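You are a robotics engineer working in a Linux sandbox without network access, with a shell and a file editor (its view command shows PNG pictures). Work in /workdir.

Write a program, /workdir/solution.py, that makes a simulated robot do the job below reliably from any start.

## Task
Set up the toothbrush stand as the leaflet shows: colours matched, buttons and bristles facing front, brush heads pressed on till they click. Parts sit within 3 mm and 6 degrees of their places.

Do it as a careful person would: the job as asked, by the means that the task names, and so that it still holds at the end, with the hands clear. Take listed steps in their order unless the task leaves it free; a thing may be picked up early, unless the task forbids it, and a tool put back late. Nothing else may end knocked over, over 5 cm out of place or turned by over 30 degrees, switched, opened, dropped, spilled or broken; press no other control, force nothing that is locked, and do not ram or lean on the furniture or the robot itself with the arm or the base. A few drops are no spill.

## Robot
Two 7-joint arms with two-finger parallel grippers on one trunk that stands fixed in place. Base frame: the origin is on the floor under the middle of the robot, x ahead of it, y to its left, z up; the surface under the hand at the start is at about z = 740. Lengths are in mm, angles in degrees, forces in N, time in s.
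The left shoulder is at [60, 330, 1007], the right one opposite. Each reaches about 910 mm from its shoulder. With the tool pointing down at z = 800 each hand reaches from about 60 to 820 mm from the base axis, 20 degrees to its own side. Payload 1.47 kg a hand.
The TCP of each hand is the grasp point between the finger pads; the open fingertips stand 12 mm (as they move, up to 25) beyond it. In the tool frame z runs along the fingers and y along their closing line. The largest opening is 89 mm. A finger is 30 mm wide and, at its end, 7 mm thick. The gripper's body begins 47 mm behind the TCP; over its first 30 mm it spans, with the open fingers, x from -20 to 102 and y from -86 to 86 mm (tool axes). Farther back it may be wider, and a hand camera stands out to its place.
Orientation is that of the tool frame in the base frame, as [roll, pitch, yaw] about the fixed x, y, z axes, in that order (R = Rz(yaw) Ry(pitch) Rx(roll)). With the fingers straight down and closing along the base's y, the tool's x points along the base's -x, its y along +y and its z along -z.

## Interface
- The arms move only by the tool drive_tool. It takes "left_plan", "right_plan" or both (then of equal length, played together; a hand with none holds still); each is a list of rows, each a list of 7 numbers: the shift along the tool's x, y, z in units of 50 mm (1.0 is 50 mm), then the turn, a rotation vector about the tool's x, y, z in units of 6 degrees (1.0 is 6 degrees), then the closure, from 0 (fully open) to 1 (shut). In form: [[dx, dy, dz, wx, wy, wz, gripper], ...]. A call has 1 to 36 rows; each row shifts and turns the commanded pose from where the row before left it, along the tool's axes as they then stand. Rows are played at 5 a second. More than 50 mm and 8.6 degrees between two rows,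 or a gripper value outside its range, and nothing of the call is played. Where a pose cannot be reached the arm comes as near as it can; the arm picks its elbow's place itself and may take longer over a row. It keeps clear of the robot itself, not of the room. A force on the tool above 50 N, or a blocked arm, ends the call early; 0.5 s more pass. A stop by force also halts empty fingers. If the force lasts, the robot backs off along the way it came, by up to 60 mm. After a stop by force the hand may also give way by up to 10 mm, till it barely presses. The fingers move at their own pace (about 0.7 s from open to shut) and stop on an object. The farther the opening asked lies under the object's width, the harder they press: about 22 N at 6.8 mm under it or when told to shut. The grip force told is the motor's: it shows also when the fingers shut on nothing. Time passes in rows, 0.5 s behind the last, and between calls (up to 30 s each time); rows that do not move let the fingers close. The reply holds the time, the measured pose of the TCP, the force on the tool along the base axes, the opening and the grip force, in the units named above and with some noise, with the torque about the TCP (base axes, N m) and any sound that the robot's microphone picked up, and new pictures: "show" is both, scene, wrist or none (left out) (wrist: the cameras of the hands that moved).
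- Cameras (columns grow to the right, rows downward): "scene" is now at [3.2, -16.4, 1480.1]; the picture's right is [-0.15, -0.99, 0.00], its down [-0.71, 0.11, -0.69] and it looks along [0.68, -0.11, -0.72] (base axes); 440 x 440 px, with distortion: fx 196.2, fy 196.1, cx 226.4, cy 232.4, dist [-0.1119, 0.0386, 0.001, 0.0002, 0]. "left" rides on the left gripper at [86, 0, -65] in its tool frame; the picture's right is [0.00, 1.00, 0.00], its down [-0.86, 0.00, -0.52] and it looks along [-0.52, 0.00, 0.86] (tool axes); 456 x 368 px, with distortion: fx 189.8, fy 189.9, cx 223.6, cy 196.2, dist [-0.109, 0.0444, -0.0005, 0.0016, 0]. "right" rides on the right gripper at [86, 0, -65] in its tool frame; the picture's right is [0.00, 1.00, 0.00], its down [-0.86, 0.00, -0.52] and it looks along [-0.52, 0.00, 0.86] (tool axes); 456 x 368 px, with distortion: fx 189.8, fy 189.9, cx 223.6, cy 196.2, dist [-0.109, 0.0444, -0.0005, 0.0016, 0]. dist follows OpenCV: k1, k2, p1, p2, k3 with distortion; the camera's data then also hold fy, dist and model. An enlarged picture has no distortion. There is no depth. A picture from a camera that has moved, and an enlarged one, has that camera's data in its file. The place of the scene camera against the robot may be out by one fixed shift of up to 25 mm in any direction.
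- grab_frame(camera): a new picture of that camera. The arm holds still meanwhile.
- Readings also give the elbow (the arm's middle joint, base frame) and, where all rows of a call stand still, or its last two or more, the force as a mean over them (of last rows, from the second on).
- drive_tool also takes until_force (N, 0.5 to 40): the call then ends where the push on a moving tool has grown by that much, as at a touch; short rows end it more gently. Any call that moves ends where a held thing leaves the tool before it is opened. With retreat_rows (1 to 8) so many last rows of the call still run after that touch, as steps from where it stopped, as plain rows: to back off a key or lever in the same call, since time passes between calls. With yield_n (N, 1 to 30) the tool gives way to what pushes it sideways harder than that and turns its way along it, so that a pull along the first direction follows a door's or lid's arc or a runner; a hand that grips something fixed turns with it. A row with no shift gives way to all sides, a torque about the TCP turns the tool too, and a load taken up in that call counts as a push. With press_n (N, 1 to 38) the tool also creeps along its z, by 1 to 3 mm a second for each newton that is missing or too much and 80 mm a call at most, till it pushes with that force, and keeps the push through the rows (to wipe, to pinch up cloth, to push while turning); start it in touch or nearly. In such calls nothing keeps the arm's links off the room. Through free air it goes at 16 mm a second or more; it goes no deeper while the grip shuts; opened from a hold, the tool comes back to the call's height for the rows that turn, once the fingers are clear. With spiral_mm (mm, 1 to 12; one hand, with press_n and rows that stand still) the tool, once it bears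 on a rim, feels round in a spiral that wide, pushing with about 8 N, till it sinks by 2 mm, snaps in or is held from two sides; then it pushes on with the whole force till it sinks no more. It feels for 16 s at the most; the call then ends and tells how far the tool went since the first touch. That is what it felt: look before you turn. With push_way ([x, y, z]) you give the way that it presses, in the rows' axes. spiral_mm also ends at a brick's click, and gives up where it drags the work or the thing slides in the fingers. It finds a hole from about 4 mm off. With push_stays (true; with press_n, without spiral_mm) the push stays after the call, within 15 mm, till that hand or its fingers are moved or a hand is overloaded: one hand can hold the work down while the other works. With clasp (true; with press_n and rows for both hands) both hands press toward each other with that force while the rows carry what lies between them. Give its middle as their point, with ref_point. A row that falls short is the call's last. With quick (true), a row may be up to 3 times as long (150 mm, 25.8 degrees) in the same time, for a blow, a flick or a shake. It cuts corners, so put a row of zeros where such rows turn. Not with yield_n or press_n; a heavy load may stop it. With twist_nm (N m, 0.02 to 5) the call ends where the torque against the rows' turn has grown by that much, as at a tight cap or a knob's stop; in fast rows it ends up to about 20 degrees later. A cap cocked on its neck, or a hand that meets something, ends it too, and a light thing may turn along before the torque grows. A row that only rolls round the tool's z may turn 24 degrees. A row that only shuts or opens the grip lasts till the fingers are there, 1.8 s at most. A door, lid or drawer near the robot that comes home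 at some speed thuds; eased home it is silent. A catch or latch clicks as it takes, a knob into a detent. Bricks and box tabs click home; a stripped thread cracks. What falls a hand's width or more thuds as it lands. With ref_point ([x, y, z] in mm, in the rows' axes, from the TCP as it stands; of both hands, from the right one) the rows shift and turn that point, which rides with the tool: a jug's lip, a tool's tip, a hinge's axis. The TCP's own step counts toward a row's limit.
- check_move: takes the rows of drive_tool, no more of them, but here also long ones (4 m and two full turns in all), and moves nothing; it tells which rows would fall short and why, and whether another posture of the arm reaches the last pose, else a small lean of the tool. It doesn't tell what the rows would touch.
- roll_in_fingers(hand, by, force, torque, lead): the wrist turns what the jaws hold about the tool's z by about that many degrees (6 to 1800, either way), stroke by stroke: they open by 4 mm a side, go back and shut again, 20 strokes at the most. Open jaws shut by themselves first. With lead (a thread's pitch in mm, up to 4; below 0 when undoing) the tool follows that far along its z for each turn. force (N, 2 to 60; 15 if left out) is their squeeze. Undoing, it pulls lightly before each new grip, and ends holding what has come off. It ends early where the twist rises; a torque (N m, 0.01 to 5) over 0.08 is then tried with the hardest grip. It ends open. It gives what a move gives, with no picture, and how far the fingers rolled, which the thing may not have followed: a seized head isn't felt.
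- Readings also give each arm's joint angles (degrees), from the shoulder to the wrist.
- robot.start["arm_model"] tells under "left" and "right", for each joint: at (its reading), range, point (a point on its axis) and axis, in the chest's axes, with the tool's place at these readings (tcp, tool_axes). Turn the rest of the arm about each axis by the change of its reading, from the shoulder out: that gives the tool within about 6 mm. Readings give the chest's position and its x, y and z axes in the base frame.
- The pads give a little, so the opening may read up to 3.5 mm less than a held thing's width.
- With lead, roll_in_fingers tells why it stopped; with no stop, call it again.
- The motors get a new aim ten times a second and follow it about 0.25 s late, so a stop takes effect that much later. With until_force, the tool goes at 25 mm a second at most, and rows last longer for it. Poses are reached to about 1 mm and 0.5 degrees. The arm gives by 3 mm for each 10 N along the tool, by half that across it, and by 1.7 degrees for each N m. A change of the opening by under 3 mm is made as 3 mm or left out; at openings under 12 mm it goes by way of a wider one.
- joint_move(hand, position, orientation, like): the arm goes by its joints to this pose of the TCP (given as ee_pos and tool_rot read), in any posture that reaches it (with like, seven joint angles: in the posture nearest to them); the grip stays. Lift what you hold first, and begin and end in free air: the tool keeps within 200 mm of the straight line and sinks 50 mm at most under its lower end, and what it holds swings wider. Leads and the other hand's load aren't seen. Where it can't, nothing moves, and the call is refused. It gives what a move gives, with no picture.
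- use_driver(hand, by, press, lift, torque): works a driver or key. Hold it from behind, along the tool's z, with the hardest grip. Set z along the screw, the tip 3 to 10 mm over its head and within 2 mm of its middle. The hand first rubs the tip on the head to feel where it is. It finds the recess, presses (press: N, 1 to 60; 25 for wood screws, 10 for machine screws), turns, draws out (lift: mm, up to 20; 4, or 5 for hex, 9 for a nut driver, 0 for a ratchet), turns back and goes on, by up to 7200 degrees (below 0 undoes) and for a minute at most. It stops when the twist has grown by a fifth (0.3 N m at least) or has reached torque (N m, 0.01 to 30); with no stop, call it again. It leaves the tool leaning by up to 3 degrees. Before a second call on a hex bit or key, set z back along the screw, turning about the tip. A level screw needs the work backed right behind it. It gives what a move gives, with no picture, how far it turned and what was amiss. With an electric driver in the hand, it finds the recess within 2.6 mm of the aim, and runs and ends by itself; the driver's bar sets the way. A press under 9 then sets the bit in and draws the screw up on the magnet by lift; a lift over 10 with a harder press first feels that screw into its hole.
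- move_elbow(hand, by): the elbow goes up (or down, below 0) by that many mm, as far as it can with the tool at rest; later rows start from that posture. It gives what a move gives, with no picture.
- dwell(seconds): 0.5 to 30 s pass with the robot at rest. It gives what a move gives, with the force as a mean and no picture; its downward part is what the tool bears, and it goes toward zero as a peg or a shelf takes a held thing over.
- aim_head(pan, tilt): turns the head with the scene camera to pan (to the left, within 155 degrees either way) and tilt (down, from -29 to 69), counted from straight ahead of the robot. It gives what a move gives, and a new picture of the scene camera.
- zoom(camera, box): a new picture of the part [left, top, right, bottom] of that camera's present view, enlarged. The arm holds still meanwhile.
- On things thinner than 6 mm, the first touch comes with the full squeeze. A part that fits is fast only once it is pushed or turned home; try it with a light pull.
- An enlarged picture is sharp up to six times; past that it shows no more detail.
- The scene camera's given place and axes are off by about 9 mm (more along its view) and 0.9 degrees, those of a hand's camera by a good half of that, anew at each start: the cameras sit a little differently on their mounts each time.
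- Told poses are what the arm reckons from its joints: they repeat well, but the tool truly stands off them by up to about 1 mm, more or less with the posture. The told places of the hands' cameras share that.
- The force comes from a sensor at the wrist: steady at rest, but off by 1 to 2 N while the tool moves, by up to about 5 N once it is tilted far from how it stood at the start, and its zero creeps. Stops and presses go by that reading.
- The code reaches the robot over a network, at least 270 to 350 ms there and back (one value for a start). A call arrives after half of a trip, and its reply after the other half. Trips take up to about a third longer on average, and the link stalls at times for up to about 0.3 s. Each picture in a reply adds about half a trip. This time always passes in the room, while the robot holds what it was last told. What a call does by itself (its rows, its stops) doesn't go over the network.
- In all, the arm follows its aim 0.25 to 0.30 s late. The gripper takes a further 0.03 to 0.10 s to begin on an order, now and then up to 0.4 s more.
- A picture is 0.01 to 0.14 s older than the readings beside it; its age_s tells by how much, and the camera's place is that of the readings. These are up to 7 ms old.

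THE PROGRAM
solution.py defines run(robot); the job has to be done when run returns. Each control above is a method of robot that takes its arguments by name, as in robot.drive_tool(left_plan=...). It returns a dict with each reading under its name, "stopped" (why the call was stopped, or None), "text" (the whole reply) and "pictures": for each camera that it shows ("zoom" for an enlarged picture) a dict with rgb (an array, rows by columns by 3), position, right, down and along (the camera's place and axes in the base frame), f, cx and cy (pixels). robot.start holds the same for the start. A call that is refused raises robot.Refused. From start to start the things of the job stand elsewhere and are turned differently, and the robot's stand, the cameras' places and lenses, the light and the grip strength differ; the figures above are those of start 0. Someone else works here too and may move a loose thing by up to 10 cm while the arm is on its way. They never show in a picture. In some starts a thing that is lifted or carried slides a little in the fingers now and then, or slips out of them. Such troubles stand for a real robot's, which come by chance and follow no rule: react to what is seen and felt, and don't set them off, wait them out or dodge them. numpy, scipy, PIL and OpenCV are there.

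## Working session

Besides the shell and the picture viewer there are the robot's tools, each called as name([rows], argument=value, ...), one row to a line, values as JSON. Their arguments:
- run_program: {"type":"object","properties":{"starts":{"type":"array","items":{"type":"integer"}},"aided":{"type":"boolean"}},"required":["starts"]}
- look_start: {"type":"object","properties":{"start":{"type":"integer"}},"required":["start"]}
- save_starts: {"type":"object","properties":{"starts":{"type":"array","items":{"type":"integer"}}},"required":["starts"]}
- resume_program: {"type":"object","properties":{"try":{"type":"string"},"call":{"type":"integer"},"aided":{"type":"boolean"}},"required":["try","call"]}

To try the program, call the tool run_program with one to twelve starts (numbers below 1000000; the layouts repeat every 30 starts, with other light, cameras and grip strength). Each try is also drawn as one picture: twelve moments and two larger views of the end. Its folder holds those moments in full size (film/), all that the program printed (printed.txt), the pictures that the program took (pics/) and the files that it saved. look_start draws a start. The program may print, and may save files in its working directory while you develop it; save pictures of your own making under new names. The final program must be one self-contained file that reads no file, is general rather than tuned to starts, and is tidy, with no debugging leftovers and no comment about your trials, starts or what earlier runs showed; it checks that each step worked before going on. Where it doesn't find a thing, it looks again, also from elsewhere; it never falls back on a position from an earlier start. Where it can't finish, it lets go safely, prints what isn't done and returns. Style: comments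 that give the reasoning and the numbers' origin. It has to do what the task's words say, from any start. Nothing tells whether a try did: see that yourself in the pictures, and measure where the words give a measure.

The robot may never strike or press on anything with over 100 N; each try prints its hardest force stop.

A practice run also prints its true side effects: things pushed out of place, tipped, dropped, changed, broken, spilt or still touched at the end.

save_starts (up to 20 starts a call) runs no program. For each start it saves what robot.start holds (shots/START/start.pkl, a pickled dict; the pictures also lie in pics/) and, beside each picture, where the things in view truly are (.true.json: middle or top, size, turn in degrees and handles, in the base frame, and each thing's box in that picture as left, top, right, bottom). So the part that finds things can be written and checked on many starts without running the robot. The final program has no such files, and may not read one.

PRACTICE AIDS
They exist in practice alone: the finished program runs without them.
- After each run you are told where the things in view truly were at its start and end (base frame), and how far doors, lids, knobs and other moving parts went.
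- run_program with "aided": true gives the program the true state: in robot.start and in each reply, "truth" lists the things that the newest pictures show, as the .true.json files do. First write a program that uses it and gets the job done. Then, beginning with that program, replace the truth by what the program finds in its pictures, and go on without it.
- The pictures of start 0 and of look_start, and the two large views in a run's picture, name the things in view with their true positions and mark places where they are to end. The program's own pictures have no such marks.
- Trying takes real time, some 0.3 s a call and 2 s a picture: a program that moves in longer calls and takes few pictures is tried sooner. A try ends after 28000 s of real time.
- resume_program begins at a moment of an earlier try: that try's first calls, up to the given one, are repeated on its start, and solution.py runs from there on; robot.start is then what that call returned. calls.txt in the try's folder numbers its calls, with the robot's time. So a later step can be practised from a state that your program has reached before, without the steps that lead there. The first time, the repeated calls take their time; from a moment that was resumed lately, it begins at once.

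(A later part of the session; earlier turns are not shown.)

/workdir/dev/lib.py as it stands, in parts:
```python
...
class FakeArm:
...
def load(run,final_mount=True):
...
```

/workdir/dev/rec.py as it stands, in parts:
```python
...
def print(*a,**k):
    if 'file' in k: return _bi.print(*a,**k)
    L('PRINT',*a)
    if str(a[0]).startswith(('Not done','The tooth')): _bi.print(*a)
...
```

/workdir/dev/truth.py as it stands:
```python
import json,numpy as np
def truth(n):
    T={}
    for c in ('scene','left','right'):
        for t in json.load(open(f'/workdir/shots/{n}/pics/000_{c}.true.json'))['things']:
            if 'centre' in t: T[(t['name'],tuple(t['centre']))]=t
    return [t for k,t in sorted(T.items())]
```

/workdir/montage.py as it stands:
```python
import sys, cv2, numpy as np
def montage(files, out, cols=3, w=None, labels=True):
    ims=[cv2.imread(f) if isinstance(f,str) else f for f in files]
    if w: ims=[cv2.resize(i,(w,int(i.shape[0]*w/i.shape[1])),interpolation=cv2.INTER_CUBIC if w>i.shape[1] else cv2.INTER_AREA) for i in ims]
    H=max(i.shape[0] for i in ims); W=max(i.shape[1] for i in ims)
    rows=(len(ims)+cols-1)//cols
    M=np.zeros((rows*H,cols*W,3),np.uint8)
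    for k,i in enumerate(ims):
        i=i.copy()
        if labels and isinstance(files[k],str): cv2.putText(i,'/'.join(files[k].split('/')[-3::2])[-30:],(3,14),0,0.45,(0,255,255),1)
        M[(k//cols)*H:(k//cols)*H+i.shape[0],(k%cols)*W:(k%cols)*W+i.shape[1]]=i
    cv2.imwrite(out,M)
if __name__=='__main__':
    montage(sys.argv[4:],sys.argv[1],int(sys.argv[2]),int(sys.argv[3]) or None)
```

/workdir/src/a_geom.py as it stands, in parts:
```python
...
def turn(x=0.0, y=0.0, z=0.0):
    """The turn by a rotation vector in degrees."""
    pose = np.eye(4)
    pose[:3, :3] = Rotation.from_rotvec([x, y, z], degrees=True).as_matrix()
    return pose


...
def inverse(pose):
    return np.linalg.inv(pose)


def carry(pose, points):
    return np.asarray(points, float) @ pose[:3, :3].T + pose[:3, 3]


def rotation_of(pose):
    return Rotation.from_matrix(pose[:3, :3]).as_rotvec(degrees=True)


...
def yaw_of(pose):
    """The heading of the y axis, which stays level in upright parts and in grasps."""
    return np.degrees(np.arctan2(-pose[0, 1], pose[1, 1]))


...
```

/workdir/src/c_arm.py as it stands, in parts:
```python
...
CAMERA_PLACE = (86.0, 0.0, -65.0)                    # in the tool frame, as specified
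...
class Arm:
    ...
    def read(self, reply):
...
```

```bash
cd /workdir; cat src/h_job.py src/i_run.py
```

```text
# ---------------------------------------------------------------- the job: grips

GAP = 12.0               # how far short of its first touch a carried part stops


class Planner(Finder):
    def floor(self, part, pose):
        """The height of the surface that the fingers must not touch beside the part."""
        bottom = self.lowest(part.pieces, pose)
        return bottom if abs(bottom - STAND_TOP) < 4 else min(bottom, TRAY)

    def grasp(self, part, contact, attitude, width, bite):
        """The tool's pose in the part's frame, raised where the fingers would touch down."""
        tool = shift(*carry(part.pose, contact)) @ attitude @ shift(z=bite - finger_reach(width))
        lift = self.floor(part, part.pose) + 0.7 - self.lowest(finger_pieces(width), tool)
        return inverse(part.pose) @ shift(z=max(lift, 0)) @ tool

    def crowding(self, tool, opening, cloud):
        """A cost for the hand's lack of room at a pose and on the way up from it."""
        hand = hand_pieces(round(opening))
        over_table = abs(tool[1, 3] - self.stand[1, 3]) < 60          # no tray lies before the stand
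        if self.lowest(hand[2:], tool) < (TABLE + 8 if over_table else RIMS - 3):
            return np.inf
        room = min(self.room(hand, shift(z=up) @ tool, cloud) for up in (0, 15, 30, 50, 75, 100, 130))
        return 4 * ramp(room, 8, 0.5) if room > 0.5 else np.inf

    def plan(self, part, moves, opening):
        """Of the (cost, grasp, goals) moves, each goal a (cost, pose) pair, the easiest that
        an arm can make with room for its hand at both ends: (arm, grasp, goal), or None."""
        cloud = self.cloud(part, part.host)
        options = []
        for arm in self.arms:
            for index, (cost, grasp, goals) in enumerate(moves):
                pick = part.pose @ grasp
                cost += arm.strain(pick) + arm.strain(shift(z=60) @ pick) + 0.7 * (arm.sign != part.side)
                if cost < np.inf and self.room(HAND, grasp, part.cloud) > 3:
                    for extra, goal in goals:
                        place = goal @ grasp
                        extra += abs(arm.roll(place) - arm.roll(pick)) / 200 + arm.strain(shift(z=35) @ place)
                        heapq.heappush(options, (cost + extra, len(options), False, arm, index, goal))
        at_pick, count, refusals = {}, len(options), 0
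        while options and options[0][0] < np.inf and refusals < 12:
            cost, _, roomy, arm, index, goal = heapq.heappop(options)
            grasp = moves[index][1]
            pick, place = part.pose @ grasp, goal @ grasp
            if not roomy:        # the dear check is made only when the option's turn has come
                if index not in at_pick:
                    at_pick[index] = self.crowding(pick, opening, cloud)
                if at_pick[index] < np.inf:
                    count += 1
                    cost += at_pick[index] + self.crowding(place, opening, cloud)
                    heapq.heappush(options, (cost, count, True, arm, index, goal))
                continue
            self.make_way(arm)
            if abs(arm.joints[2]) > 75 or refusals == 4:
                self.straighten(arm)
            way = [shift(z=up) @ pose for pose, up in ((pick, 100), (pick, 0), (pick, 60), (place, 50), (place, 0))]
            if arm.can_follow(*way):
                return arm, grasp, goal
            refusals += 1
        return None

    def plan_home(self, part):
        period = 15 if not part.period else part.alike
        goals = [(0.0, self.seat(part) @ turn(z=yaw)) for yaw in range(0, 360, period)]
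        attitude = placed_at(part.pose, (0, 0, 0))
        moves = [(cost + abs(tilt) / 10, self.grasp(part, part.contact, attitude @ facing(yaw, tilt), part.width, part.bite), goals)
                 for yaw, cost in part.grips.items() for tilt in range(-24, 25, 8)]
        return self.plan(part, moves, part.width + part.leeway + 2)

    def free_spots(self, part):
        """(cost, point) pairs on the bare table before the stand, clear of the pan's tab."""
        cloud = self.cloud(part)
        spots = carry(self.stand, [(x, y, TABLE - STAND_TOP) for x in (-105, -135) for y in (0, -50, 50)])
        return [(2 * ramp(gap, 70, 30) + k / 20, spot) for k, spot in enumerate(spots)
                for gap in [norm(cloud[:, :2] - spot[:2]).min()] if gap > 30]

    def spot_goals(self, part, attitude, step=30):
        return [(cost, shift(*spot) @ part.grounded(turn(z=yaw) @ attitude))
                for cost, spot in self.free_spots(part) for yaw in range(0, 360, step)]

    def plan_stand_up(self, part):
        """A quarter turn about the closing line, with the hand tilted one way before and the
        other way after it. Where that is out of reach, the part is first laid elsewhere.
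        Also returns the width across the grip."""
        axis = part.pose[:3, 2]
        attitude = placed_at(part.pose, (0, 0, 0))
        lying = lean_of(part.pose) < 135
        headings = [np.degrees(np.arctan2(axis[1], axis[0]))] if lying else yaw_of(part.pose) + np.arange(0, 360, 90)
        for quarter in (True, False):
            moves, widths = [], []
            for heading in headings:
                closing = turn(z=heading)[:3, 1]
                angle = 0 if not quarter else lean_of(part.pose) if lying else 90
                goals = self.spot_goals(part, turn(*-angle * closing) @ attitude)
                band = part.cloud[np.abs(part.cloud[:, 2] - part.waist) < 12]
                widths.append(np.ptp(carry(attitude, band) @ closing))
                for tilt in (-30, -38, -45, -53, -60) if quarter else (0, -15, 15):
                    for flip in (0, 180):
                        tool = facing(heading, tilt) @ turn(z=flip)
                        grasp = self.grasp(part, (0, 0, part.waist), tool, widths[-1], 9.0)
                        # After the turn the fingers must not reach below the part either.
                        sunk = TABLE + 0.7 - self.lowest(finger_pieces(widths[-1]), goals[0][1] @ grasp)
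                        grasp = inverse(goals[0][1]) @ shift(z=max(sunk, 0)) @ goals[0][1] @ grasp
                        moves.append((abs(tilt + 42 * quarter) / 20, grasp, goals))
            choice = self.plan(part, moves, max(widths) + 14)
            if choice:
                return *choice, max(widths)
        raise Setback("it lies where no grip has room")


# ---------------------------------------------------------------- the job: steps

class Job(Planner):
    def approach(self, arm, part, grasp, opening, wary):
        """Looks at the part from just above the grip. True if it lies as planned for."""
        planned = part.pose
        tool = planned @ grasp
        top = carry(planned, part.points)[:, 2].max()
        above = shift(z=top + 18 - self.lowest(finger_pieces(opening), tool)) @ tool
        arm.closure = 1 - opening / FULL_OPENING
        if wary:
            self.travel(arm, placed_at(above, (*above[:2, 3], max(above[2, 3], self.route(arm, above)[-2][2, 3]))))
            if not self.all_in_place(arm, planned[:3, 3]):
                self.survey_near(planned[:3, 3])
                if not part.sure or apart(planned, part.pose, part.middle)[0] > 10:
                    raise Setback("it has been moved")
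                return False
        self.travel(arm, above)
        views = [arm.look(carry(planned, part.points), 14)]
        if not self.confirm(part, views, reach=5.0):
            raise Setback("it is no longer where it was")
        self.settle(part, views)
        self.ground(part, views)
        distance, angle = apart(planned, part.pose, grasp[:3, 3])
        return distance < 6 and angle < 12

    def pick(self, arm, part, grasp, width):
        tool = part.pose @ grasp
        self.follow(arm, [placed_at(tool, (*tool[:2, 3], arm.aim[2, 3] - 5))])
        stopped = arm.move(tool, step=4, until_force=4)
        if stopped and arm.tool[2, 3] - tool[2, 3] > 2.5:
            part.sure = False
            raise Setback("the fingers met something")
        arm.grip(0)
        if abs(arm.opening - width) > 3.5 + width / 20:
            part.sure = False
            raise Setback("the fingers closed on something else")
        held = inverse(arm.tool) @ part.pose
        arm.load, arm.held = part, shift(y=-carry(held, part.contact)[1]) @ held   # the fingers centre it
        part.pose, part.sure = None, False

    def in_hand(self, arm, view, jolted=False):
        """Measures the held part again. One view hardly tells a slide from a swing; a
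        hanging part slides, and swings only if it has met something."""
        part = arm.load
        about = placed_at(turn(z=yaw_of(view.tool)), carry(view.tool, (0, 0, finger_reach(arm.opening) - 8)))
        swing = 3.0 if jolted or isinstance(part, Pan) else 0.3
        spreads = (1.0 if swing > 1 else 0.3, 0.2, 3, 0.3, swing, 2 if isinstance(part, Handle) else 0.2)
        best = 0.3
        for slide, angle in ((0, 0), (5, 0), (10, 0), (16, 0), (2, 8), (2, -8), (10, 8), (10, -8)):
            start = about @ shift(z=-slide) @ turn(y=angle) @ inverse(about) @ view.tool @ arm.held
            wider = np.maximum(spreads, (0, 0, 0, 0, abs(angle) / 2, 0))
            pose, found = fit(part.pieces, start, [view], wider, 3, self.others(), about)
            if found > best + 0.15:
                best, held = found, inverse(view.tool) @ pose
            if best > 0.75:
                break
        if best > 0.3:
            arm.held = held

    def aim_at_seat(self, arm, part, goal, jolted):
        """Measures the held part and its place in one picture, so that the errors of arm and
        camera drop out. Returns the tool's pose that puts the part in its place."""
        pose = arm.tool @ arm.held
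        lower = part.points[part.points[:, 2] < part.contact[2] + 10]
        mouth = shift(*-part.travel * self.way(part)) @ goal
        points = np.vstack([carry(pose, lower), carry(pose, [part.contact]), mouth[:3, 3]]
                           + ([goal[:3, 3] - 12 * UP] if part.host else []))
        view = arm.look(points, 12 if part.host else 22)
        self.in_hand(arm, view, jolted)
        others = self.others(part.host) + [(part.pieces, view.tool @ arm.held)]
        if part.host:
            host = part.host
            about = placed_at(host.pose, goal[:3, 3])
            pose, found = fit(host.pieces, host.pose, [view], (1.5, 1.5, 0.2, 0.2, 0.2, 0.5), 2.5, others, about)
            if found > 0.3:
                host.pose = pose
            seat = self.seat(part)
        else:
            about = shift(*mouth[:3, 3])
            stand, found = fit(self.top, self.stand, [view], (0.7, 0.7, 0.1, 0.01, 0.01, 0.1), 1.5, others, about)
            seat = self.seat(part, stand if found > 0.3 else self.stand)
        spin = yaw_of(view.tool @ arm.held) - yaw_of(seat)
        spin -= wrap(spin, part.alike) if part.period else 0
        return seat @ turn(z=spin) @ inverse(arm.held)

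    def way(self, part):
        return self.stand[:3, :3] @ part.way

    def insert(self, arm, part, goal):
        for attempt, offset in enumerate(part.tries):
            if attempt in (0, 1, 5):
                seated = self.aim_at_seat(arm, part, goal, jolted=attempt > 0)
            tool = shift(*offset) @ seated
            # Corrections under 0.7 mm are ignored by an arm at rest, so they are made on the way.
            for gap in (8, 5, 2):
                self.follow(arm, [shift(*-(part.travel + gap) * self.way(part)) @ tool], step=5, trust=0.5)
            if self.push_home(arm, part, tool):
                return
        raise Setback("it does not go in")

    def push_home(self, arm, part, seated):
        """Feeds the held part in until the tool is at `seated` and returns True, or backs out."""
        way = self.way(part)

        def remaining():
            return (seated[:3, 3] - arm.tool[:3, 3]) @ way

        before = np.inf
        while 1.5 < remaining() < before - 1.5:              # a brush with the wall may stop it too
            before = remaining()
            self.check_hold(arm, arm.move(shift(*part.excess * way) @ seated, step=1.0, until_force=part.push))
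        if isinstance(part, Head) and remaining() < 15:      # the shaft begins to bind at 12.5 mm
            self.click(arm, part, seated)
            return True
        if remaining() < part.slack:
            return True
        self.follow(arm, [shift(*-(part.travel + GAP - remaining()) * way) @ arm.aim], step=8)
        return False

    def click(self, arm, head, seated):
        """Presses harder each time until the catch is heard; a needlessly hard press makes the
        stand chatter. Arm and fingers give 0.65 mm for each newton."""
        arm.heard = ""
        for force in (14, 19, 25):
            goal = shift(z=-5 - 0.8 * force) @ seated
            step = norm(goal[:3, 3] - arm.aim[:3, 3]) / 35                # in a single call
            self.check_hold(arm, arm.move(goal, step=step, until_force=force))
            if "snap" in arm.heard or "click" in arm.heard:
                break
        self.twist(arm, head)

    def twist(self, arm, part):
        """Turns the held part in its seat to face front. A handle turns with its head."""
        pose = arm.tool @ arm.held
        spin = turn(z=-self.heading_error(part, pose))
        if isinstance(part, Head):
            part.host.pose = part.host.pose @ spin
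        self.follow(arm, [pose @ spin @ inverse(pose) @ arm.aim])

    def check_hold(self, arm, stopped):
        if stopped and "left the tool" in stopped:
            raise Setback(stopped)

    def release(self, arm, leeway):
        """Lets go, rises and looks whether the part has stayed as it was held."""
        part = arm.load
        part.pose, part.sure = arm.tool @ arm.held, True
        arm.load = None
        arm.grip(arm.opening + leeway)
        top = carry(part.pose, part.points)[:, 2].max()
        rise = top + 18 - self.lowest(finger_pieces(arm.opening), arm.tool)
        self.follow(arm, [shift(z=rise) @ arm.aim], step=15)
        view = self.look_at_stand(arm) if isinstance(part, Pan) else arm.look(carry(part.pose, part.points), 14)
        if not self.confirm(part, [view]):
            part.upset = True
            raise Setback("it did not stay")

    def set_down(self, arm, goal):
        """Carries the held part to a resting pose on the table and lowers it till it bears."""
        part = arm.load
        self.travel(arm, shift(z=22) @ goal @ inverse(arm.held))
        self.in_hand(arm, arm.look(carry(arm.tool @ arm.held, part.points), 12))
        tool = goal @ inverse(arm.held)
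        self.follow(arm, [shift(z=10) @ tool], step=10)
        self.check_hold(arm, arm.move(shift(z=-4) @ tool, step=1.0, until_force=2.5))
        arm.held = inverse(arm.tool) @ placed_at(goal, (arm.tool @ arm.held)[:3, 3])
        self.release(arm, 16)

    def heading_error(self, part, pose):
        return wrap(yaw_of(pose) - yaw_of(self.stand), part.alike) if part.period else 0.0

    def is_seated(self, part):
        """A part that is short of its seat stands off along its way there by 5 mm or more,
        unless it is the pan."""
        if not part.sure or lean_of(part.pose) > 4.5:
            return False
        off = self.seat(part)[:3, 3] - part.pose[:3, 3]
        return off @ self.way(part) < (2.4 if isinstance(part, Pan) else 3.5) and norm(np.cross(off, self.way(part))) < 3

    def at_home(self, part):
        return self.is_seated(part) and abs(self.heading_error(part, part.pose)) < part.askew

    def stand_up(self, part):
        for attempt in range(4):
            arm, grasp, goal, width = self.plan_stand_up(part)
            if self.approach(arm, part, grasp, width + 12, wary=False):
                break
        self.pick(arm, part, grasp, width)
        self.set_down(arm, goal)

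    def fetch(self, part):
        """Grips the part so that it can go home. Returns the arm and the pose it is to take."""
        for attempt in range(4):
            choice = self.plan_home(part)
            if choice is None:
                raise Setback("no grip suits both its place and its seat")
            arm, grasp, goal = choice
            if self.approach(arm, part, grasp, part.width + part.leeway, wary=attempt == 0):
                break
        self.pick(arm, part, grasp, part.width)
        return arm, goal

    def bring_home(self, part):
        seated = self.is_seated(part) and isinstance(part, (Handle, Head, Hood, Tube))
        arm, goal = self.fetch(part)
        way, left = self.way(part), goal[:3, 3] - (arm.tool @ arm.held)[:3, 3]
        if seated:
            self.twist(arm, part)
        elif norm(np.cross(left, way)) < 3 and left @ way < part.travel - 2:     # it is part way in
            if not self.push_home(arm, part, shift(*(left @ way) * way) @ arm.tool):
                self.insert(arm, part, goal)
        else:
            self.travel(arm, shift(*-(part.travel + GAP) * way) @ goal @ inverse(arm.held))
            self.insert(arm, part, goal)
        self.release(arm, part.leeway)

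    def put_aside(self, arm):
        pose = arm.tool @ arm.held
        attitude = turn(z=yaw_of(pose)) if lean_of(pose) < UPRIGHT else placed_at(pose, (0, 0, 0))
        goals = [(cost + arm.strain(goal @ inverse(arm.held)) + apart(goal, pose)[1] / 100, goal)
                 for cost, goal in self.spot_goals(arm.load, attitude)]
        self.set_down(arm, min(goals, key=lambda option: option[0])[1])

    def recover(self):
        """Empties and raises the hands after a setback."""
        for arm in self.arms:
            part = arm.load
            if part and arm.opening > 3:
                self.attempt(part.name, self.put_aside, arm)
            if arm.load:
                part.pose, part.upset, arm.load = arm.tool @ arm.held, True, None
            if arm.closure == 1:
                arm.grip(arm.opening + 16)
            arm.move(shift(z=max(CRUISE - arm.tool[2, 3], 10)) @ arm.aim, step=15)

    def attempt(self, name, action, *arguments):
        """Runs an action and tells whether it went through. Fits to pictures that show too
        little end in a ValueError."""
        try:
            action(*arguments)
        except (Setback, self.robot.Refused, ValueError) as setback:
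            print(f"{name}: {setback}")
            return False
        return True

    def advance(self, part):
        """Takes the next step that brings the part toward its place."""
        if not part.sure:
            self.find(part)
        elif part.upset or not (part.faced or lean_of(part.pose) > UPRIGHT):
            self.close_look(part)
            part.upset, part.faced = False, lean_of(part.pose) < UPRIGHT
        elif lean_of(part.pose) > UPRIGHT:
            self.stand_up(part)
        elif not self.at_home(part):
            if part.hood and part.hood.done:
                part.hood.done = False
                self.put_aside(self.fetch(part.hood)[0])
            self.bring_home(part)
            if isinstance(part, Handle):         # its button may have been on the far side
                self.check(part)
        else:
            part.done = True

    def install(self, part):
        setbacks = 0
        for _ in range(30):
            if part.done or setbacks > 7:
                break
            if not self.attempt(part.name, self.advance, part):
                setbacks += 1
                self.recover()

    def review(self, part):
        """Checks a finished part and strikes it off if it is no longer in its place. Where
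        a handle has merely turned under its head, the head is struck off instead."""
        if part.done and not (part.hood and part.hood.done) and self.attempt(part.name, self.check, part):
            if part.head and part.head.done and self.is_seated(part):
                part.head.done = self.at_home(part.head)
            else:
                part.done = self.at_home(part)

    def work(self):
        for part in self.parts:
            if not part.done and isinstance(part, (Head, Hood)):
                self.review(part.host.host or part.host)
            for needed in part.bases() + [part]:
                try:
                    self.install(needed)
                except Lost as lost:
                    print(f"{needed.name}: {lost}")
                if not needed.done:
                    break

    def prepare(self):
        for arm in self.arms:
            self.follow(arm, [placed_at(arm.tool, (*arm.tool[:2, 3], 1080)), placed_at(arm.tool, arm.park[:3, 3])])
            arm.straighten()
        self.find_stand(self.arms[0])
        for arm in self.arms[::-1]:
            self.calibrate(arm, first=arm is self.arms[1])
            self.survey(-10, 290 * arm.sign)
def run(robot):
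    job = Job(robot)
    if any(job.attempt("getting ready", job.prepare) for _ in range(3)):
        for _ in range(3):
            job.work()
            for part in job.parts:
                job.review(part)
            if all(part.done for part in job.parts):
                break
        job.recover()
        for arm in job.arms:
            job.attempt("parking", job.straighten, arm)
    undone = [part.name for part in job.parts if not part.done]
    print("Not done: " + ", ".join(undone) if undone else "The toothbrush stand is set up.")
```

```bash
cd /workdir; cat dev/rec.py dev/lib.py dev/lg.py dev/sm.py dev/show.py resume.py edit.py build.py; ls; ls runs 2>/dev/null | tail
```

```text
import pickle as _pickle, time as _time, traceback as _tb, copy as _copy, re as _re
np.set_printoptions(suppress=True,linewidth=200,precision=2)
_VIEWS=[]; _STATES=[]; _LOG=open('log.txt','w'); _G=dict(n=0,depth=0,truth=[],t=0,job=None)
def L(*a): print('  '*_G['depth']+' '.join(str(x) for x in a),file=_LOG,flush=True)
import builtins as _bi
def print(*a,**k):
    if 'file' in k: return _bi.print(*a,**k)
    L('PRINT',*a)
    if str(a[0]).startswith(('Not done','The tooth')): _bi.print(*a)
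def six(p): return None if p is None else np.r_[p[:3,3],rotation_of(p)]
def _state():
    j=_G['job']
    return dict(stand=j.stand,parts=[(p.pose,p.sure,p.faced,p.done,p.upset) for p in j.parts],arms=[(a.mount,a.bias,j.parts.index(a.load) if a.load else None,a.held,a.tool,a.aim,a.opening,a.centring) for a in j.arms])
_oldinit=View.__init__
def _init(self,picture,arm):
    _oldinit(self,picture,arm); self.n=len(_VIEWS)
    _VIEWS.append(dict(pic={**picture,'rgb':cv2.imencode('.png',picture['rgb'])[1]},side=arm.side,tool=arm.tool.copy(),opening=arm.opening,mount=arm.mount.copy(),bias=arm.bias,state=_state(),truth=_G['truth'],call=_G['n']))
    L('view',self.n,'call',_G['n'])
View.__init__=_init
def _save(**kw):
    j=_G['job']; _pickle.dump(dict(views=_VIEWS,mounts={a.side:a.mount for a in j.arms},stand=j.stand,final=_state(),states=_STATES,**kw),open('rec.pkl','wb'))
class _Proxy:
    def __init__(s,r): s.r=r; s.start=r.start; s.Refused=r.Refused
    def __getattr__(s,name):
        def call(**kw):
            _G['n']+=1
            if _G['n']>_G.get('calls',1100): raise RuntimeError('too many calls')
            out=getattr(s.r,name)(**kw)
            _G['t']=out.get('t',_G['t'])
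            if out.get('truth'):
                t=out['truth']; _G['truth']=t['things'] if isinstance(t,dict) else t
            if name=='check_move':
                if 'fall short' in out['text']: L('#',_G['n'],'check:',out['text'][:200].replace('\n',' | '))
            elif name!='zoom':
                side=kw.get('hand') or ('left' if 'left_plan' in kw else 'right')
                opts={k:v for k,v in kw.items() if k in('until_force','press_n','spiral_mm')}
                extra=[l for l in out['text'].split('\n') if not _re.match(r'(t:|left_|right_|left joints|right joints|chest|head pan|stopped|truth|$)',l)]
                L('#',_G['n'],'t',_G['t'],name[:5],side[0],len(kw.get(side+'_plan',[])),opts or '',np.array(out[side+'_ee_pos']),'F',np.array(out[side+'_force']),'w',out[side+'_gripper_width'],_re.sub(r'\(\w+ hand\): the force on the tool changed.*|; the commanded.*','',out['stopped'] or ''),' | '.join(extra)[:300])
            return out
        return call
_NAMES={'pan':'drip pan','tube':'paste tube','timer':'sand timer','beaker':'beaker','handle':'toothbrush handle','ring':'name ring','head':'brush head','hood':'bristle hood'}
def _true(part,pose):
    if pose is None or not _G['truth']: return ''
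    key=_NAMES[type(part).__name__.lower()]; c=carry(pose,part.middle)
    ts=[t for t in _G['truth'] if key in t['name'] and 'centre' in t]
    if not ts: return 'true: -'
    t=min(ts,key=lambda t:norm(np.array(t['centre'])-c))
    return 'mine-true %s dyaw %.1f tilt %s'%(c-t['centre'],wrap(yaw_of(pose)-t['yaw']-90),t['tilt'])
def _fmt(x):
    if isinstance(x,np.ndarray) and x.shape==(4,4): return str(six(x))
    if isinstance(x,Part): return x.name
    if isinstance(x,Arm): return x.side
    if isinstance(x,View): return 'v%d'%x.n
    if isinstance(x,(list,tuple)): return '('+','.join(_fmt(y) for y in x[:5])+')'
    if isinstance(x,float): return '%.2f'%x
    return str(x)[:60]
def _trace(name,args=True,after=None):
    old=getattr(Job,name)
    def new(self,*a,**k):
        L('>',name,*([_fmt(x) for x in a] if args else [_fmt(x) for x in a if isinstance(x,(Part,Arm))])); _G['depth']+=1; t0=_time.process_time()
        try: out=old(self,*a,**k)
        except Exception as e:
            _G['depth']-=1; L('<',name,'RAISED',repr(e)); raise
        _G['depth']-=1; dt=_time.process_time()-t0
        extra=after(self,*a) if after else ''
        if out is not None or extra or dt>3: L('<',name,_fmt(out),extra,'cpu %.1f'%dt if dt>1 else '')
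        return out
    setattr(Job,name,new)
def _pp(self,part,*a):
    return '' if part.pose is None else 'pose %s yaw %.1f %s'%(six(part.pose),yaw_of(part.pose),_true(part,part.pose))
def _rel(self,part,*a):
    return '' if part.pose is None else 'off seat %s | off home %s'%(six(inverse(self.seat(part))@part.pose),six(inverse(self.stand@part.home)@part.pose))
for _n,_a,_f in (('install',1,None),('find',1,None),('survey',1,None),('seek',0,_pp),('confirm',0,_pp),('approach',0,None),('pick',0,lambda s,arm,*a:'held %s'%six(arm.held)),
        ('in_hand',0,lambda s,arm,v,*a:'held %s %s'%(six(arm.held),_true(arm.load,v.tool@arm.held))),('aim_at_seat',0,None),('insert',0,None),('click',0,None),('release',0,None),('at_home',0,_rel),('plan',0,None),
        ('calibrate',1,lambda s,arm:'mount %s bias %s stand %s centring %.2f'%(six(arm.mount),six(arm.bias),six(s.stand),arm.centring[1,3])),('stand_up',0,None),('put_aside',0,None),('check',0,None),('review',0,None),('twist',0,None),('push_home',0,None),('recover',0,None),('inspect',0,None),('close_look',0,None),('all_in_place',0,None),('ground',0,_pp),('set_down',0,None),('straighten',0,None),('look_at_stand',0,lambda s,arm:str(six(s.stand)))):
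    if hasattr(Job,_n): _trace(_n,_a,_f)
_oldfit=fit
def fit(*a,**k):
    pose,found=_oldfit(*a,**k); _G['found']=found
    if _G.get('fits'): L('fit',six(inverse(a[1])@pose),'%.2f'%found)
    return pose,found
def _loud(name):
    old=getattr(Job,name)
    def new(self,*a,**k):
        was=_G.get('fits'); _G['fits']=1
        try: return old(self,*a,**k)
        finally: _G['fits']=was
    setattr(Job,name,new)
_loud('aim_at_seat'); _loud('confirm')
_oldjob=Job.__init__
def _jinit(self,robot): _G['job']=self; _oldjob(self,_Proxy(robot))
Job.__init__=_jinit
_oldinstall=Job.install
def _install(self,part):
    if part.done: return
    _STATES.append((part.name,_G['n'],_state(),[(a.closure,{k:v for k,v in a.lens.items() if k!='rgb'}) for a in self.arms])); return _oldinstall(self,part)
Job.install=_install
_oldsurvey=Job.survey
def _survey(self,*a):
    _G['surveys']=_G.get('surveys',0)+1
    if _G['surveys']>_G.get('max',8): raise RuntimeError('too many surveys')
    return _oldsurvey(self,*a)
Job.survey=_survey
_oldrun=globals().get('run')
def run(robot):
    try: _oldrun(robot)
    except Exception as e: _bi.print(repr(e)); L(_tb.format_exc())
    _save(); L('cpu',_time.process_time(),'t',_G['t'])
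import glob,sys,pickle,time
sys.path.insert(0,'/workdir'); sys.path.insert(0,'/workdir/dev')
for _p in sorted(glob.glob('/workdir/src/*.py')): exec(compile(open(_p).read(),_p,'exec'))
from montage import montage
from truth import truth
np.set_printoptions(suppress=True,precision=2,linewidth=200)
class FakeArm:
    def __init__(s,side): s.side=side; s.load=None; s.mount=np.eye(4); s.bias=np.eye(4); s.centring=np.eye(4)
    read=Arm.read
def old_views(run,arms):
    out=[]
    for s in pickle.load(open(f'/workdir/runs/{run}_start4/shots.pkl','rb')):
        a=arms[s['hand']]; a.read(s['r']); v=View(s['pic'],a); v.tag=s['tag']; out.append(v)
    return out
def draw(view,items,others=(),k=2,text=''):
    im=cv2.resize((np.clip(view.rgb,0,1)**.75*255).astype(np.uint8)[...,::-1].copy(),None,fx=k,fy=k,interpolation=cv2.INTER_CUBIC)
    for pieces,pose in items:
        o=Outline(pieces,pose,view,others)
        for p in view.pixels(o.points,o.local): cv2.circle(im,tuple(np.round(((p+.5)*k-.5)*16).astype(int)),16,(0,255,255),-1,cv2.LINE_AA,4)
    cv2.putText(im,text,(3,18),0,.6,(255,255,0),2)
    return im
def six(p): return np.r_[p[:3,3],rotation_of(p)]
class FakeRobot:
    Refused=KeyError
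    def __init__(s,n=4): s.start=pickle.load(open(f'/workdir/shots/{n}/start.pkl','rb'))
def load(run,final_mount=True):
    d=pickle.load(open(glob.glob(f'/workdir/runs/{run}*/rec.pkl')[0],'rb'))
    sc=Scene(FakeRobot()) if 'Job' not in globals() else Job(FakeRobot())
    arms={a.side:a for a in sc.arms}; V=[]
    for h in arms: arms[h].mount=d['mounts'][h]
    sc.stand=d['stand']
    for r in d['views']:
        a=arms[r['side']]; a.tool=r['tool']; a.bias=r.get('bias',np.eye(4)); a.opening=r['opening']; a.load=r['state']['arms'][int(r['side']=='left')][2] is not None
        v=View({**r['pic'],'rgb':cv2.imdecode(r['pic']['rgb'],1)},a); v.n=len(V); V.append(v)
    return sc,V,d
def restore(sc,st):
    sc.stand=st['stand']
    for p,s in zip(sc.parts,st['parts']): p.pose,p.sure,p.faced,p.done,p.upset=s[:5]
    for a,s in zip(sc.arms,st['arms']):
        a.mount,a.bias,l,a.held,a.tool,a.aim,a.opening=s[:7]; a.load=None if l is None else sc.parts[l]
def show(run,ns,cols=2,width=700,overlay=True,out='tmp/t.png'):
    sc,V,d=load(run); ims=[]
    for n in ns:
        v=V[n]; st=d['views'][n]['state']
        nxt=d['views'][n+1]['state'] if n+1<len(V) else d['final']
        restore(sc,nxt if overlay=='after' else st)
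        for a in sc.arms: a.mount=d['mounts'][a.side]
        items=[(p.pieces,p.pose) for p in sc.placed()]+[(sc.top,sc.stand)]
        if v.arm.load: items.append((v.arm.load.pieces,v.tool@v.arm.held))
        im=draw(v,items if overlay else [],[([STAND_BODY],sc.stand)],k=2,text=''); f=f'/tmp/v{n}.png'; cv2.imwrite(f,im); ims.append(f)
    import subprocess; subprocess.run(['python3','/workdir/montage.py','/workdir/'+out,str(cols),str(width)]+ims)
"""lg.py RUN regex_start [n lines] [drop regex]: condensed log"""
import sys,glob,re
f=glob.glob(f'/workdir/runs/{sys.argv[1]}*/log.txt')[0]
L=open(f).read().split('\n')
k=int(sys.argv[5]) if len(sys.argv)>5 else 0
i=[i for i,l in enumerate(L) if re.search(sys.argv[2],l)][k]
drop=sys.argv[4] if len(sys.argv)>4 and sys.argv[4] else r'^\s*# \d+ t [\d.]+ (drive|joint) . \d+  \[[^\]]*\] F \[[^\]]*\] w [\d.]+\s*$|> (at_home|confirm|ground|in_hand|all_in|plan|seek|push_home|insert|aim_at|pick|release|approach)|< (ground|all_in|approach True|plan|pick|aim_at|push_home True)'
out=[]
for l in L[i:]:
    if re.search(drop,l): continue
    l=re.sub(r'pose \[[^\]]*\] ','',l); l=re.sub(r'\s+',' ',l.strip()).replace('[ ','[').replace("'until_force': ",'uf').replace("handle's brush ",'')
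    out.append(l[:150])
    if len(out)>=int(sys.argv[3]): break
print('\n'.join(out))
"""sm.py RUN...: one-line summaries"""
import sys,glob,re
for run in sys.argv[1:]:
  for f in sorted(glob.glob(f'/workdir/runs/{run}*/log.txt')):
    L=open(f).read().split('\n'); out=[]; cur=None
    for l in L:
        m=re.match(r'> (install|review) (.*)',l)
        if m and m.group(1)=='install':
            n=m.group(2).replace("handle's brush ",'').replace('name ','').split(); cur=[n[0][0]+n[-1][:4] if len(n)>1 and n[0] in('green','pink','blue') else n[-1][:4]]; out.append(cur)
        if cur is None: continue
        for k,t in (('< push_home False','x'),('> twist','t'),('> survey','S'),('> stand_up','U'),('> close_look','c'),('> put_aside','A'),('left the tool w','!'),('> recover','R'),('heard: snap','*'),('thud','#'),('> pick','p'),('> straighten','~')):
            if k in l: cur.append(t)
    cal=[re.search(r'centring (\S+)',l).group(1) for l in L if 'centring' in l]
    print(f.split('/')[-2],cal,L[-2][:40],' '.join(c[0]+':'+''.join(c[1:]) for c in out))
from lib import *
a=sys.argv; show(a[1],[int(x) for x in a[2].split(',')],int(a[3]) if len(a)>3 else 2,int(a[4]) if len(a)>4 else 700,{'0':False,'1':True,'2':'after'}[a[5] if len(a)>5 else '1'])
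"""resume.py RUN 'part name' [extra dev files]: builds a solution.py that resumes at that part; prints the call number"""
import sys,pickle,base64,subprocess,glob
d=pickle.load(open(glob.glob(f'/workdir/runs/{sys.argv[1]}*/rec.pkl')[0],'rb'))
name,n,st,ex=[s for s in d['states'] if sys.argv[2] in s[0]][0]
open('/workdir/dev/_resume.py','w').write(f'''
import base64 as _b64
_ST,_EX=_pickle.loads(_b64.b64decode({base64.b64encode(pickle.dumps((st,ex)))!r}))
_arminit=Arm.__init__
def _ainit(self,robot,side):
    robot.start.setdefault('pictures',{{}})[side]=dict(_EX[int(side=='left')][1],rgb=np.zeros((368,456,3))); _arminit(self,robot,side)
Arm.__init__=_ainit
def _prepare(self):
    self.stand=_ST['stand']; _G['n']={n}
    for p,s in zip(self.parts,_ST['parts']): p.pose,p.sure,p.faced,p.done,p.upset=s[:5]
    for a,s,e in zip(self.arms,_ST['arms'],_EX):
        a.mount,a.bias,l,a.held,a.tool,a.aim,a.opening=s[:7]; a.closure=e[0]; a.centring=s[7]
Job.prepare=_prepare
''')
subprocess.run(['python3','/workdir/build.py','dev/rec.py','dev/_resume.py']+sys.argv[3:]); print(name,'call',n)
def sub(f,a,b,c=1):
    f='/workdir/'+f; s=open(f).read(); assert a in s,(f,a); open(f,'w').write(s.replace(a,b,c))
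def between(f,a,b,new):
    f='/workdir/'+f; s=open(f).read(); i=s.index(a); j=s.index(b,i) if b else len(s); open(f,'w').write(s[:i]+new+s[j:])
import sys,glob
parts=sorted(glob.glob('/workdir/src/*.py'))+['/workdir/'+a for a in sys.argv[1:]]
open('/workdir/solution.py','w').write('\n\n\n'.join(open(p).read().strip('\n') for p in parts)+'\n')
build.py
dev
edit.py
montage.py
pics
resume.py
runs
shots
solution.py
src
start0
tmp
012_start3
013_start3
014_start3
015_start3
016_start3
017_start3
018_start0
018_start1
018_start2
018_start4
```

```bash
cd /workdir/dev; cat t8.py t9.py; cat ../start0/pics/000_left.json | head -50; python3 - <<'E'
from lib import *
for run in ('018_start0','018_start2'):
    sc,V,d=load(run)
    print(run)
    for side in ('left','right'):
        rows=[]
        for v,r in zip(V,d['views']):
            if v.arm.side!=side: continue
            cen=r['state']['arms'][int(side=='left')][7]
            tool=inverse(r['bias'])@r['tool']@inverse(cen)
            off=np.array(r['pic']['position'])-carry(tool,CAMERA_PLACE)
            told=inverse(r['bias'])@v.told
            rel=inverse(tool@turn(y=-31.2)@turn(z=90))@told
            rows.append(np.r_[v.n,off,rotation_of(rel),tool[:3,3],yaw_of(tool)])
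        print(side); print(np.array(rows)[:60:3])
E
```

```text
import sys
from lib import *
ims=[]
for arg in sys.argv[1:]:
    run,ns=arg.split(':'); sc,V,d=load(run)
    for n in map(int,ns.split(',')):
        v=V[n]; r=d['views'][n]; restore(sc,d['views'][n+1]['state'])
        half,tip=r['opening']/2,finger_reach(r['opening']); v.fingers=[]
        pads=[box("dark",(-14,14),(side*half,side*(half+7)),(0,tip-1)) for side in(-1,1)]
        items=[(pads,v.tool)]+[(p.pieces,p.pose) for p in sc.placed()]
        if v.arm.load: items.append((v.arm.load.pieces,v.tool@v.arm.held))
        im=draw(v,items,k=2); c=v.pixels(carry(v.tool,[(15,0,tip)]))[0]*2; s=v.f/110*2
        im=im[max(int(c[1]-22*s),0):int(c[1]+22*s),max(int(c[0]-22*s),0):int(c[0]+22*s)]
        f=f'/tmp/{run}_{v.n}.png'; cv2.imwrite(f,im); ims.append(f)
import subprocess; subprocess.run(['python3','/workdir/montage.py','/workdir/tmp/t.png','3','460']+ims)
import sys
from lib import *
sc,V,d=load(sys.argv[1])
for n in map(int,sys.argv[2].split(',')):
    v=V[n]; r=d['views'][n]
    half,tip=r['opening']/2,finger_reach(r['opening']); v.fingers=[]
    pads=[box("dark",(-14,14),(side*half,side*60),(-30,tip-1)) for side in(-1,1)]
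    pose,found=fit(pads,v.tool,[v],(2,2,2,.01,.01,.01),3,about=v.tool)
    print(n,r['side'],r['opening'],'cam in tool',six(inverse(v.tool)@v.told),'pads',six(inverse(v.tool)@pose)[:3],'%.2f'%found,'f %.0f c'%v.f,v.centre,v.size)
{"position": [327.8, 207.2, 1117.1], "right": [-0.0, 1.0, -0.0002], "down": [0.8554, 0.0001, 0.518], "along": [0.518, -0.0002, -0.8554], "f": 189.8, "cx": 223.6, "cy": 196.2, "fy": 189.9, "dist": [-0.109, 0.0444, -0.0005, 0.0016, 0], "model": "radial", "age_s": 0.034}018_start0
left
[[   1.     -0.25    1.76    0.36    0.11    0.04    0.13  555.4   -37.6   986.7   179.92]
 [   4.     -0.61    1.25    0.3     0.03   -0.03   -0.02  555.4   -90.3   975.7    15.03]
 [   7.     -0.91    1.07    0.7    -0.02   -0.05    0.03  551.    249.6  1013.2    20.1 ]
 [  58.     -0.89    0.95    0.4    -0.05   -0.02   -0.09  671.7   341.3   945.2    30.1 ]
 [  61.     -0.51    1.44    0.03   -0.01    0.03    0.04  574.6  -107.5   959.4     0.69]
 [  64.     -0.96    1.69    0.32    0.04   -0.06    0.03  673.    180.2   942.8    11.  ]
 [  67.     -0.91    1.23    0.37   -0.04   -0.12    0.05  551.    -35.4   989.1     0.2 ]
 [  70.     -0.22    1.42    0.85    0.14    0.03    0.04  574.1    41.4   909.9  -160.5 ]
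 [  73.     -0.02    0.95    0.46    0.06   -0.06    0.08  470.7   262.7   945.9   179.79]
 [  76.      0.03    1.42    0.06    0.12    0.02    0.05  575.   -103.1   954.3   150.86]
 [  79.     -0.14    0.79   -0.1     0.02   -0.05    0.07  439.4   -29.7   791.5   150.86]
 [  86.     -1.52    1.2     0.1     0.02   -0.05   -0.03  577.6   -34.7   953.6    59.8 ]
 [  89.     -0.4     0.84    0.05    0.07    0.     -0.02  477.4   179.9   958.3    90.  ]
 [  92.     -0.51    1.02    0.15    0.06   -0.04    0.02  577.     38.2   953.8    76.5 ]
 [  95.      0.08    1.23    0.23    0.11   -0.05    0.06  599.2   184.1   945.6  -175.57]
 [  98.     -0.25    1.4     0.19    0.07   -0.02    0.03  571.2  -103.1  1001.7  -179.58]
 [ 101.     -0.18    0.86   -0.2     0.11   -0.11    0.07  601.7   264.7   946.1  -176.9 ]
 [ 104.     -0.11    1.07    0.95    0.2     0.04    0.05  572.5   -31.8  1011.8  -179.3 ]
 [ 107.     -0.48    1.7     0.5     0.09   -0.02   -0.    600.5   343.6   859.6  -178.8 ]
 [ 110.     -0.03    1.53    0.3     0.12   -0.05    0.03  574.4    40.6  1002.2  -178.3 ]]
right
[[   0.     -1.86   -0.78   -1.      0.02    0.07    0.19  420.    -59.4  1100.6    -9.9 ]
 [  12.     -1.77   -0.3    -0.6    -0.03   -0.04    0.1   610.   -182.6   983.3   -15.1 ]
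 [  15.     -1.43   -0.69   -0.65   -0.04    0.      0.01  642.2   -42.2   877.3   -14.9 ]
 [  18.     -1.01   -0.78   -0.65    0.12    0.02    0.    579.8  -332.   1014.4   159.6 ]
 [  21.     -1.35   -0.38   -0.75    0.03   -0.1     0.11  470.3  -318.9  1013.6   -20.1 ]
 [  24.     -0.6    -0.49   -0.7     0.06   -0.01    0.08  457.3  -353.7   945.   -179.8 ]
 [  27.     -1.24   -0.38   -0.86    0.06   -0.05    0.09  539.4   -22.8   907.1   -10.4 ]
 [  30.     -1.06   -0.9    -1.4     0.06   -0.06    0.12  639.7    47.2   904.3   -89.96]
 [  33.     -0.69   -0.19    0.05    0.18    0.07    0.03  575.   -256.9   871.8  -135.  ]
 [  36.     -0.66   -0.95   -0.65    0.07    0.     -0.    520.3   -14.6  1013.9   160.  ]
 [  39.     -1.25   -0.56   -0.68    0.12    0.02    0.03  428.2   -78.5   809.6   -30.44]
 [  42.     -0.95   -0.47   -1.33    0.02   -0.03   -0.03  438.5   -50.1   872.3    90.4 ]
 [  45.     -0.59   -1.09   -0.4     0.03   -0.02   -0.04  439.1   -35.6   868.    120.3 ]
 [  48.     -0.89   -0.19   -0.8     0.04    0.05   -0.03  491.1   -21.3  1014.   -109.9 ]
 [  51.     -1.01   -0.48   -0.5     0.07    0.04    0.03  439.5   -34.9   866.6   -75.3 ]
 [  54.     -1.58    0.02   -0.65   -0.01   -0.03    0.03  636.1  -395.4   945.4   -75.1 ]
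 [  57.     -1.39    0.09   -0.3    -0.04    0.      0.02  639.6   -88.9   890.4   -45.  ]
 [  82.     -1.69   -0.08   -0.9     0.08    0.02   -0.01  576.6  -108.6   955.3   -44.6 ]
 [ 125.     -0.8    -0.58   -0.7     0.17   -0.03    0.    439.5   -32.2   806.8  -177.6 ]
 [ 128.     -1.25   -0.36   -0.53   -0.04   -0.06    0.02  512.9   -36.6   978.6    -0.15]]
018_start2
left
[[   1.     -0.09    1.04    0.07    0.06    0.08    0.04  466.    -35.3   984.6  -179.92]
 [   4.     -0.96    1.17   -0.05    0.1    -0.01   -0.11  516.    -75.3   983.5    15.  ]
 [   7.     -1.03    0.38    0.5     0.09    0.02    0.02  450.8   249.3  1013.7    20.  ]
 [  19.     -1.84    0.69   -0.28    0.13    0.      0.02  332.2  -316.3   944.9    -1.44]
 [  22.     -0.83    0.93   -0.02    0.07    0.01   -0.03  439.5   -47.6   907.6    10.1 ]
 [  37.     -1.31    1.1     0.65    0.03   -0.01   -0.03  476.2  -107.7   909.9     0.2 ]
 [  40.     -1.05    0.55   -0.2     0.05   -0.01   -0.03  571.    178.4   945.2    10.53]
 [  43.     -1.19    0.84   -0.25    0.05    0.11   -0.06  471.6   -34.7   962.5   -11.33]
 [  46.     -0.36    1.07    0.3     0.06    0.08   -0.02  575.5   259.6   939.7   178.  ]
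 [  49.     -1.09    0.21    0.1     0.07    0.04   -0.12  460.9    30.8  1013.     19.6 ]
 [  52.     -0.98    0.82    0.25    0.09   -0.02   -0.05  476.7    36.6   958.8    34.1 ]
 [  55.     -0.88    0.71    0.3     0.11    0.05   -0.12  452.4    35.4   990.3     0.03]
 [  62.     -0.62    0.99    0.      0.09    0.07   -0.01  478.   -105.7   954.2   151.  ]
 [  65.     -0.58    1.16   -0.17    0.04    0.02   -0.01  344.8   -36.4   786.8   151.24]
 [  68.     -0.9     0.56   -0.25    0.1    -0.     -0.01  341.6   -34.4   789.3    60.8 ]
 [  71.      0.4     1.      0.     -0.02    0.03    0.01  376.    342.4   956.1  -179.8 ]
 [  74.     -0.75    0.37    0.5     0.06    0.04   -0.02  475.2   -33.8   941.4   133.9 ]
 [  77.     -1.08    0.56   -0.1     0.1     0.01    0.    477.9    36.6   953.8    74.4 ]
 [  80.     -0.55    0.76   -0.25    0.07    0.02    0.02  503.7   181.    944.8   175.6 ]
 [  83.     -0.54    0.96    0.91    0.04    0.07    0.02  474.5  -105.4  1012.   -179.9 ]]
right
[[   0.     -0.88   -0.85   -0.6     0.06    0.04   -0.    419.7   -59.8  1099.8   -10.1 ]
 [  12.     -1.22   -0.59   -0.75    0.06   -0.01    0.01  510.   -183.9   982.9   -14.7 ]
 [  15.     -1.07   -0.9    -0.8     0.03    0.03   -0.06  542.1   -43.4   878.2   -15.1 ]
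 [  18.     -0.66   -0.65   -0.6     0.06    0.13   -0.07  479.3  -332.6  1014.2   159.6 ]
 [  25.     -0.24   -0.6    -0.8     0.06   -0.04   -0.06  540.7    49.4   902.8   -89.9 ]
 [  28.     -0.72   -1.39   -0.65    0.13   -0.06   -0.04  446.9  -355.    872.9    75.  ]
 [  31.     -0.7    -1.17   -0.7     0.14    0.03    0.04  517.2  -396.    945.     74.9 ]
 [  34.     -0.49   -1.13   -0.4     0.11    0.06   -0.06  538.6   -89.9   892.3   104.9 ]
 [  58.     -0.69   -0.78   -0.6     0.04   -0.04   -0.06  475.7    36.5   959.3   -29.7 ]]
```

```bash
cd /workdir/dev; python3 - <<'E'
from lib import *
for n in range(15):
    s=pickle.load(open(f'../shots/{n}/start.pkl','rb')); o=[]
    for side in('left','right'):
        a=FakeArm(side); a.read(s); o+=list(np.array(s['pictures'][side]['position'])-carry(a.tool,CAMERA_PLACE))+list(a.tool[:3,3])
    print(n,np.array(o))
E
```

```text
0 [  -0.7     1.1     0.2   414.5   206.1  1051.9    -1.3    -0.76   -0.8   439.8  -144.6   999.4 ]
1 [  -1.79    0.05   -0.05  475.1   244.3  1011.6    -0.5    -1.2    -0.6   374.9  -113.9  1078.6 ]
2 [  -1.29    0.89    0.25  410.3   215.5  1058.     -1.11   -0.85   -0.85  373.9  -115.9  1097.  ]
3 [   0.6    1.1    0.2  402.7  312.1 1039.5   -1.2    0.6   -1.1  462.6   14.2 1024.8]
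4 [  -1.19   -1.7     0.15  568.9   318.6  1013.6     0.8    -0.45   -0.7   423.2  -187.3  1031.2 ]
5 [   0.41   -1.05    0.25  506.    398.2  1030.4     0.49    0.8    -0.75  495.6   -97.3  1043.3 ]
6 [  -1.69   -0.09    0.15  387.1   252.8  1050.4     0.21   -1.55   -0.75  382.1   -88.5  1060.5 ]
7 [   0.9   -0.4    0.2  384.3  399.5 1055.3   -0.2    0.7   -0.7  462.8    7.3 1072.2]
8 [  -1.51   -1.1     0.15  388.8   250.8  1103.4     0.7    -0.8    -0.5   449.2  -111.4  1006.9 ]
9 [   1.11   -0.49    0.25  440.1   303.   1052.2    -0.2     1.45   -1.1   371.2  -124.1  1102.6 ]
10 [  -0.6    1.4   -0.1  427.8  176.2 1075.4   -1.3   -0.6   -0.3  359.6 -154.2 1103. ]
11 [   0.29    1.1     0.15  378.7   334.5  1087.3    -1.5     0.1    -1.    387.1   -57.9  1087.7 ]
12 [  -1.4     0.45    0.1   401.2   231.   1089.6    -0.6    -1.15   -0.5   437.6  -148.9  1016.6 ]
13 [   0.79    0.7     0.15  450.9   282.3  1038.3    -1.3     1.     -0.3   377.3  -103.9  1102.8 ]
14 [   1.2    -0.35    0.1   412.5   363.1  1037.2     0.1     1.3    -0.5   453.7   -91.1  1005.9 ]
```

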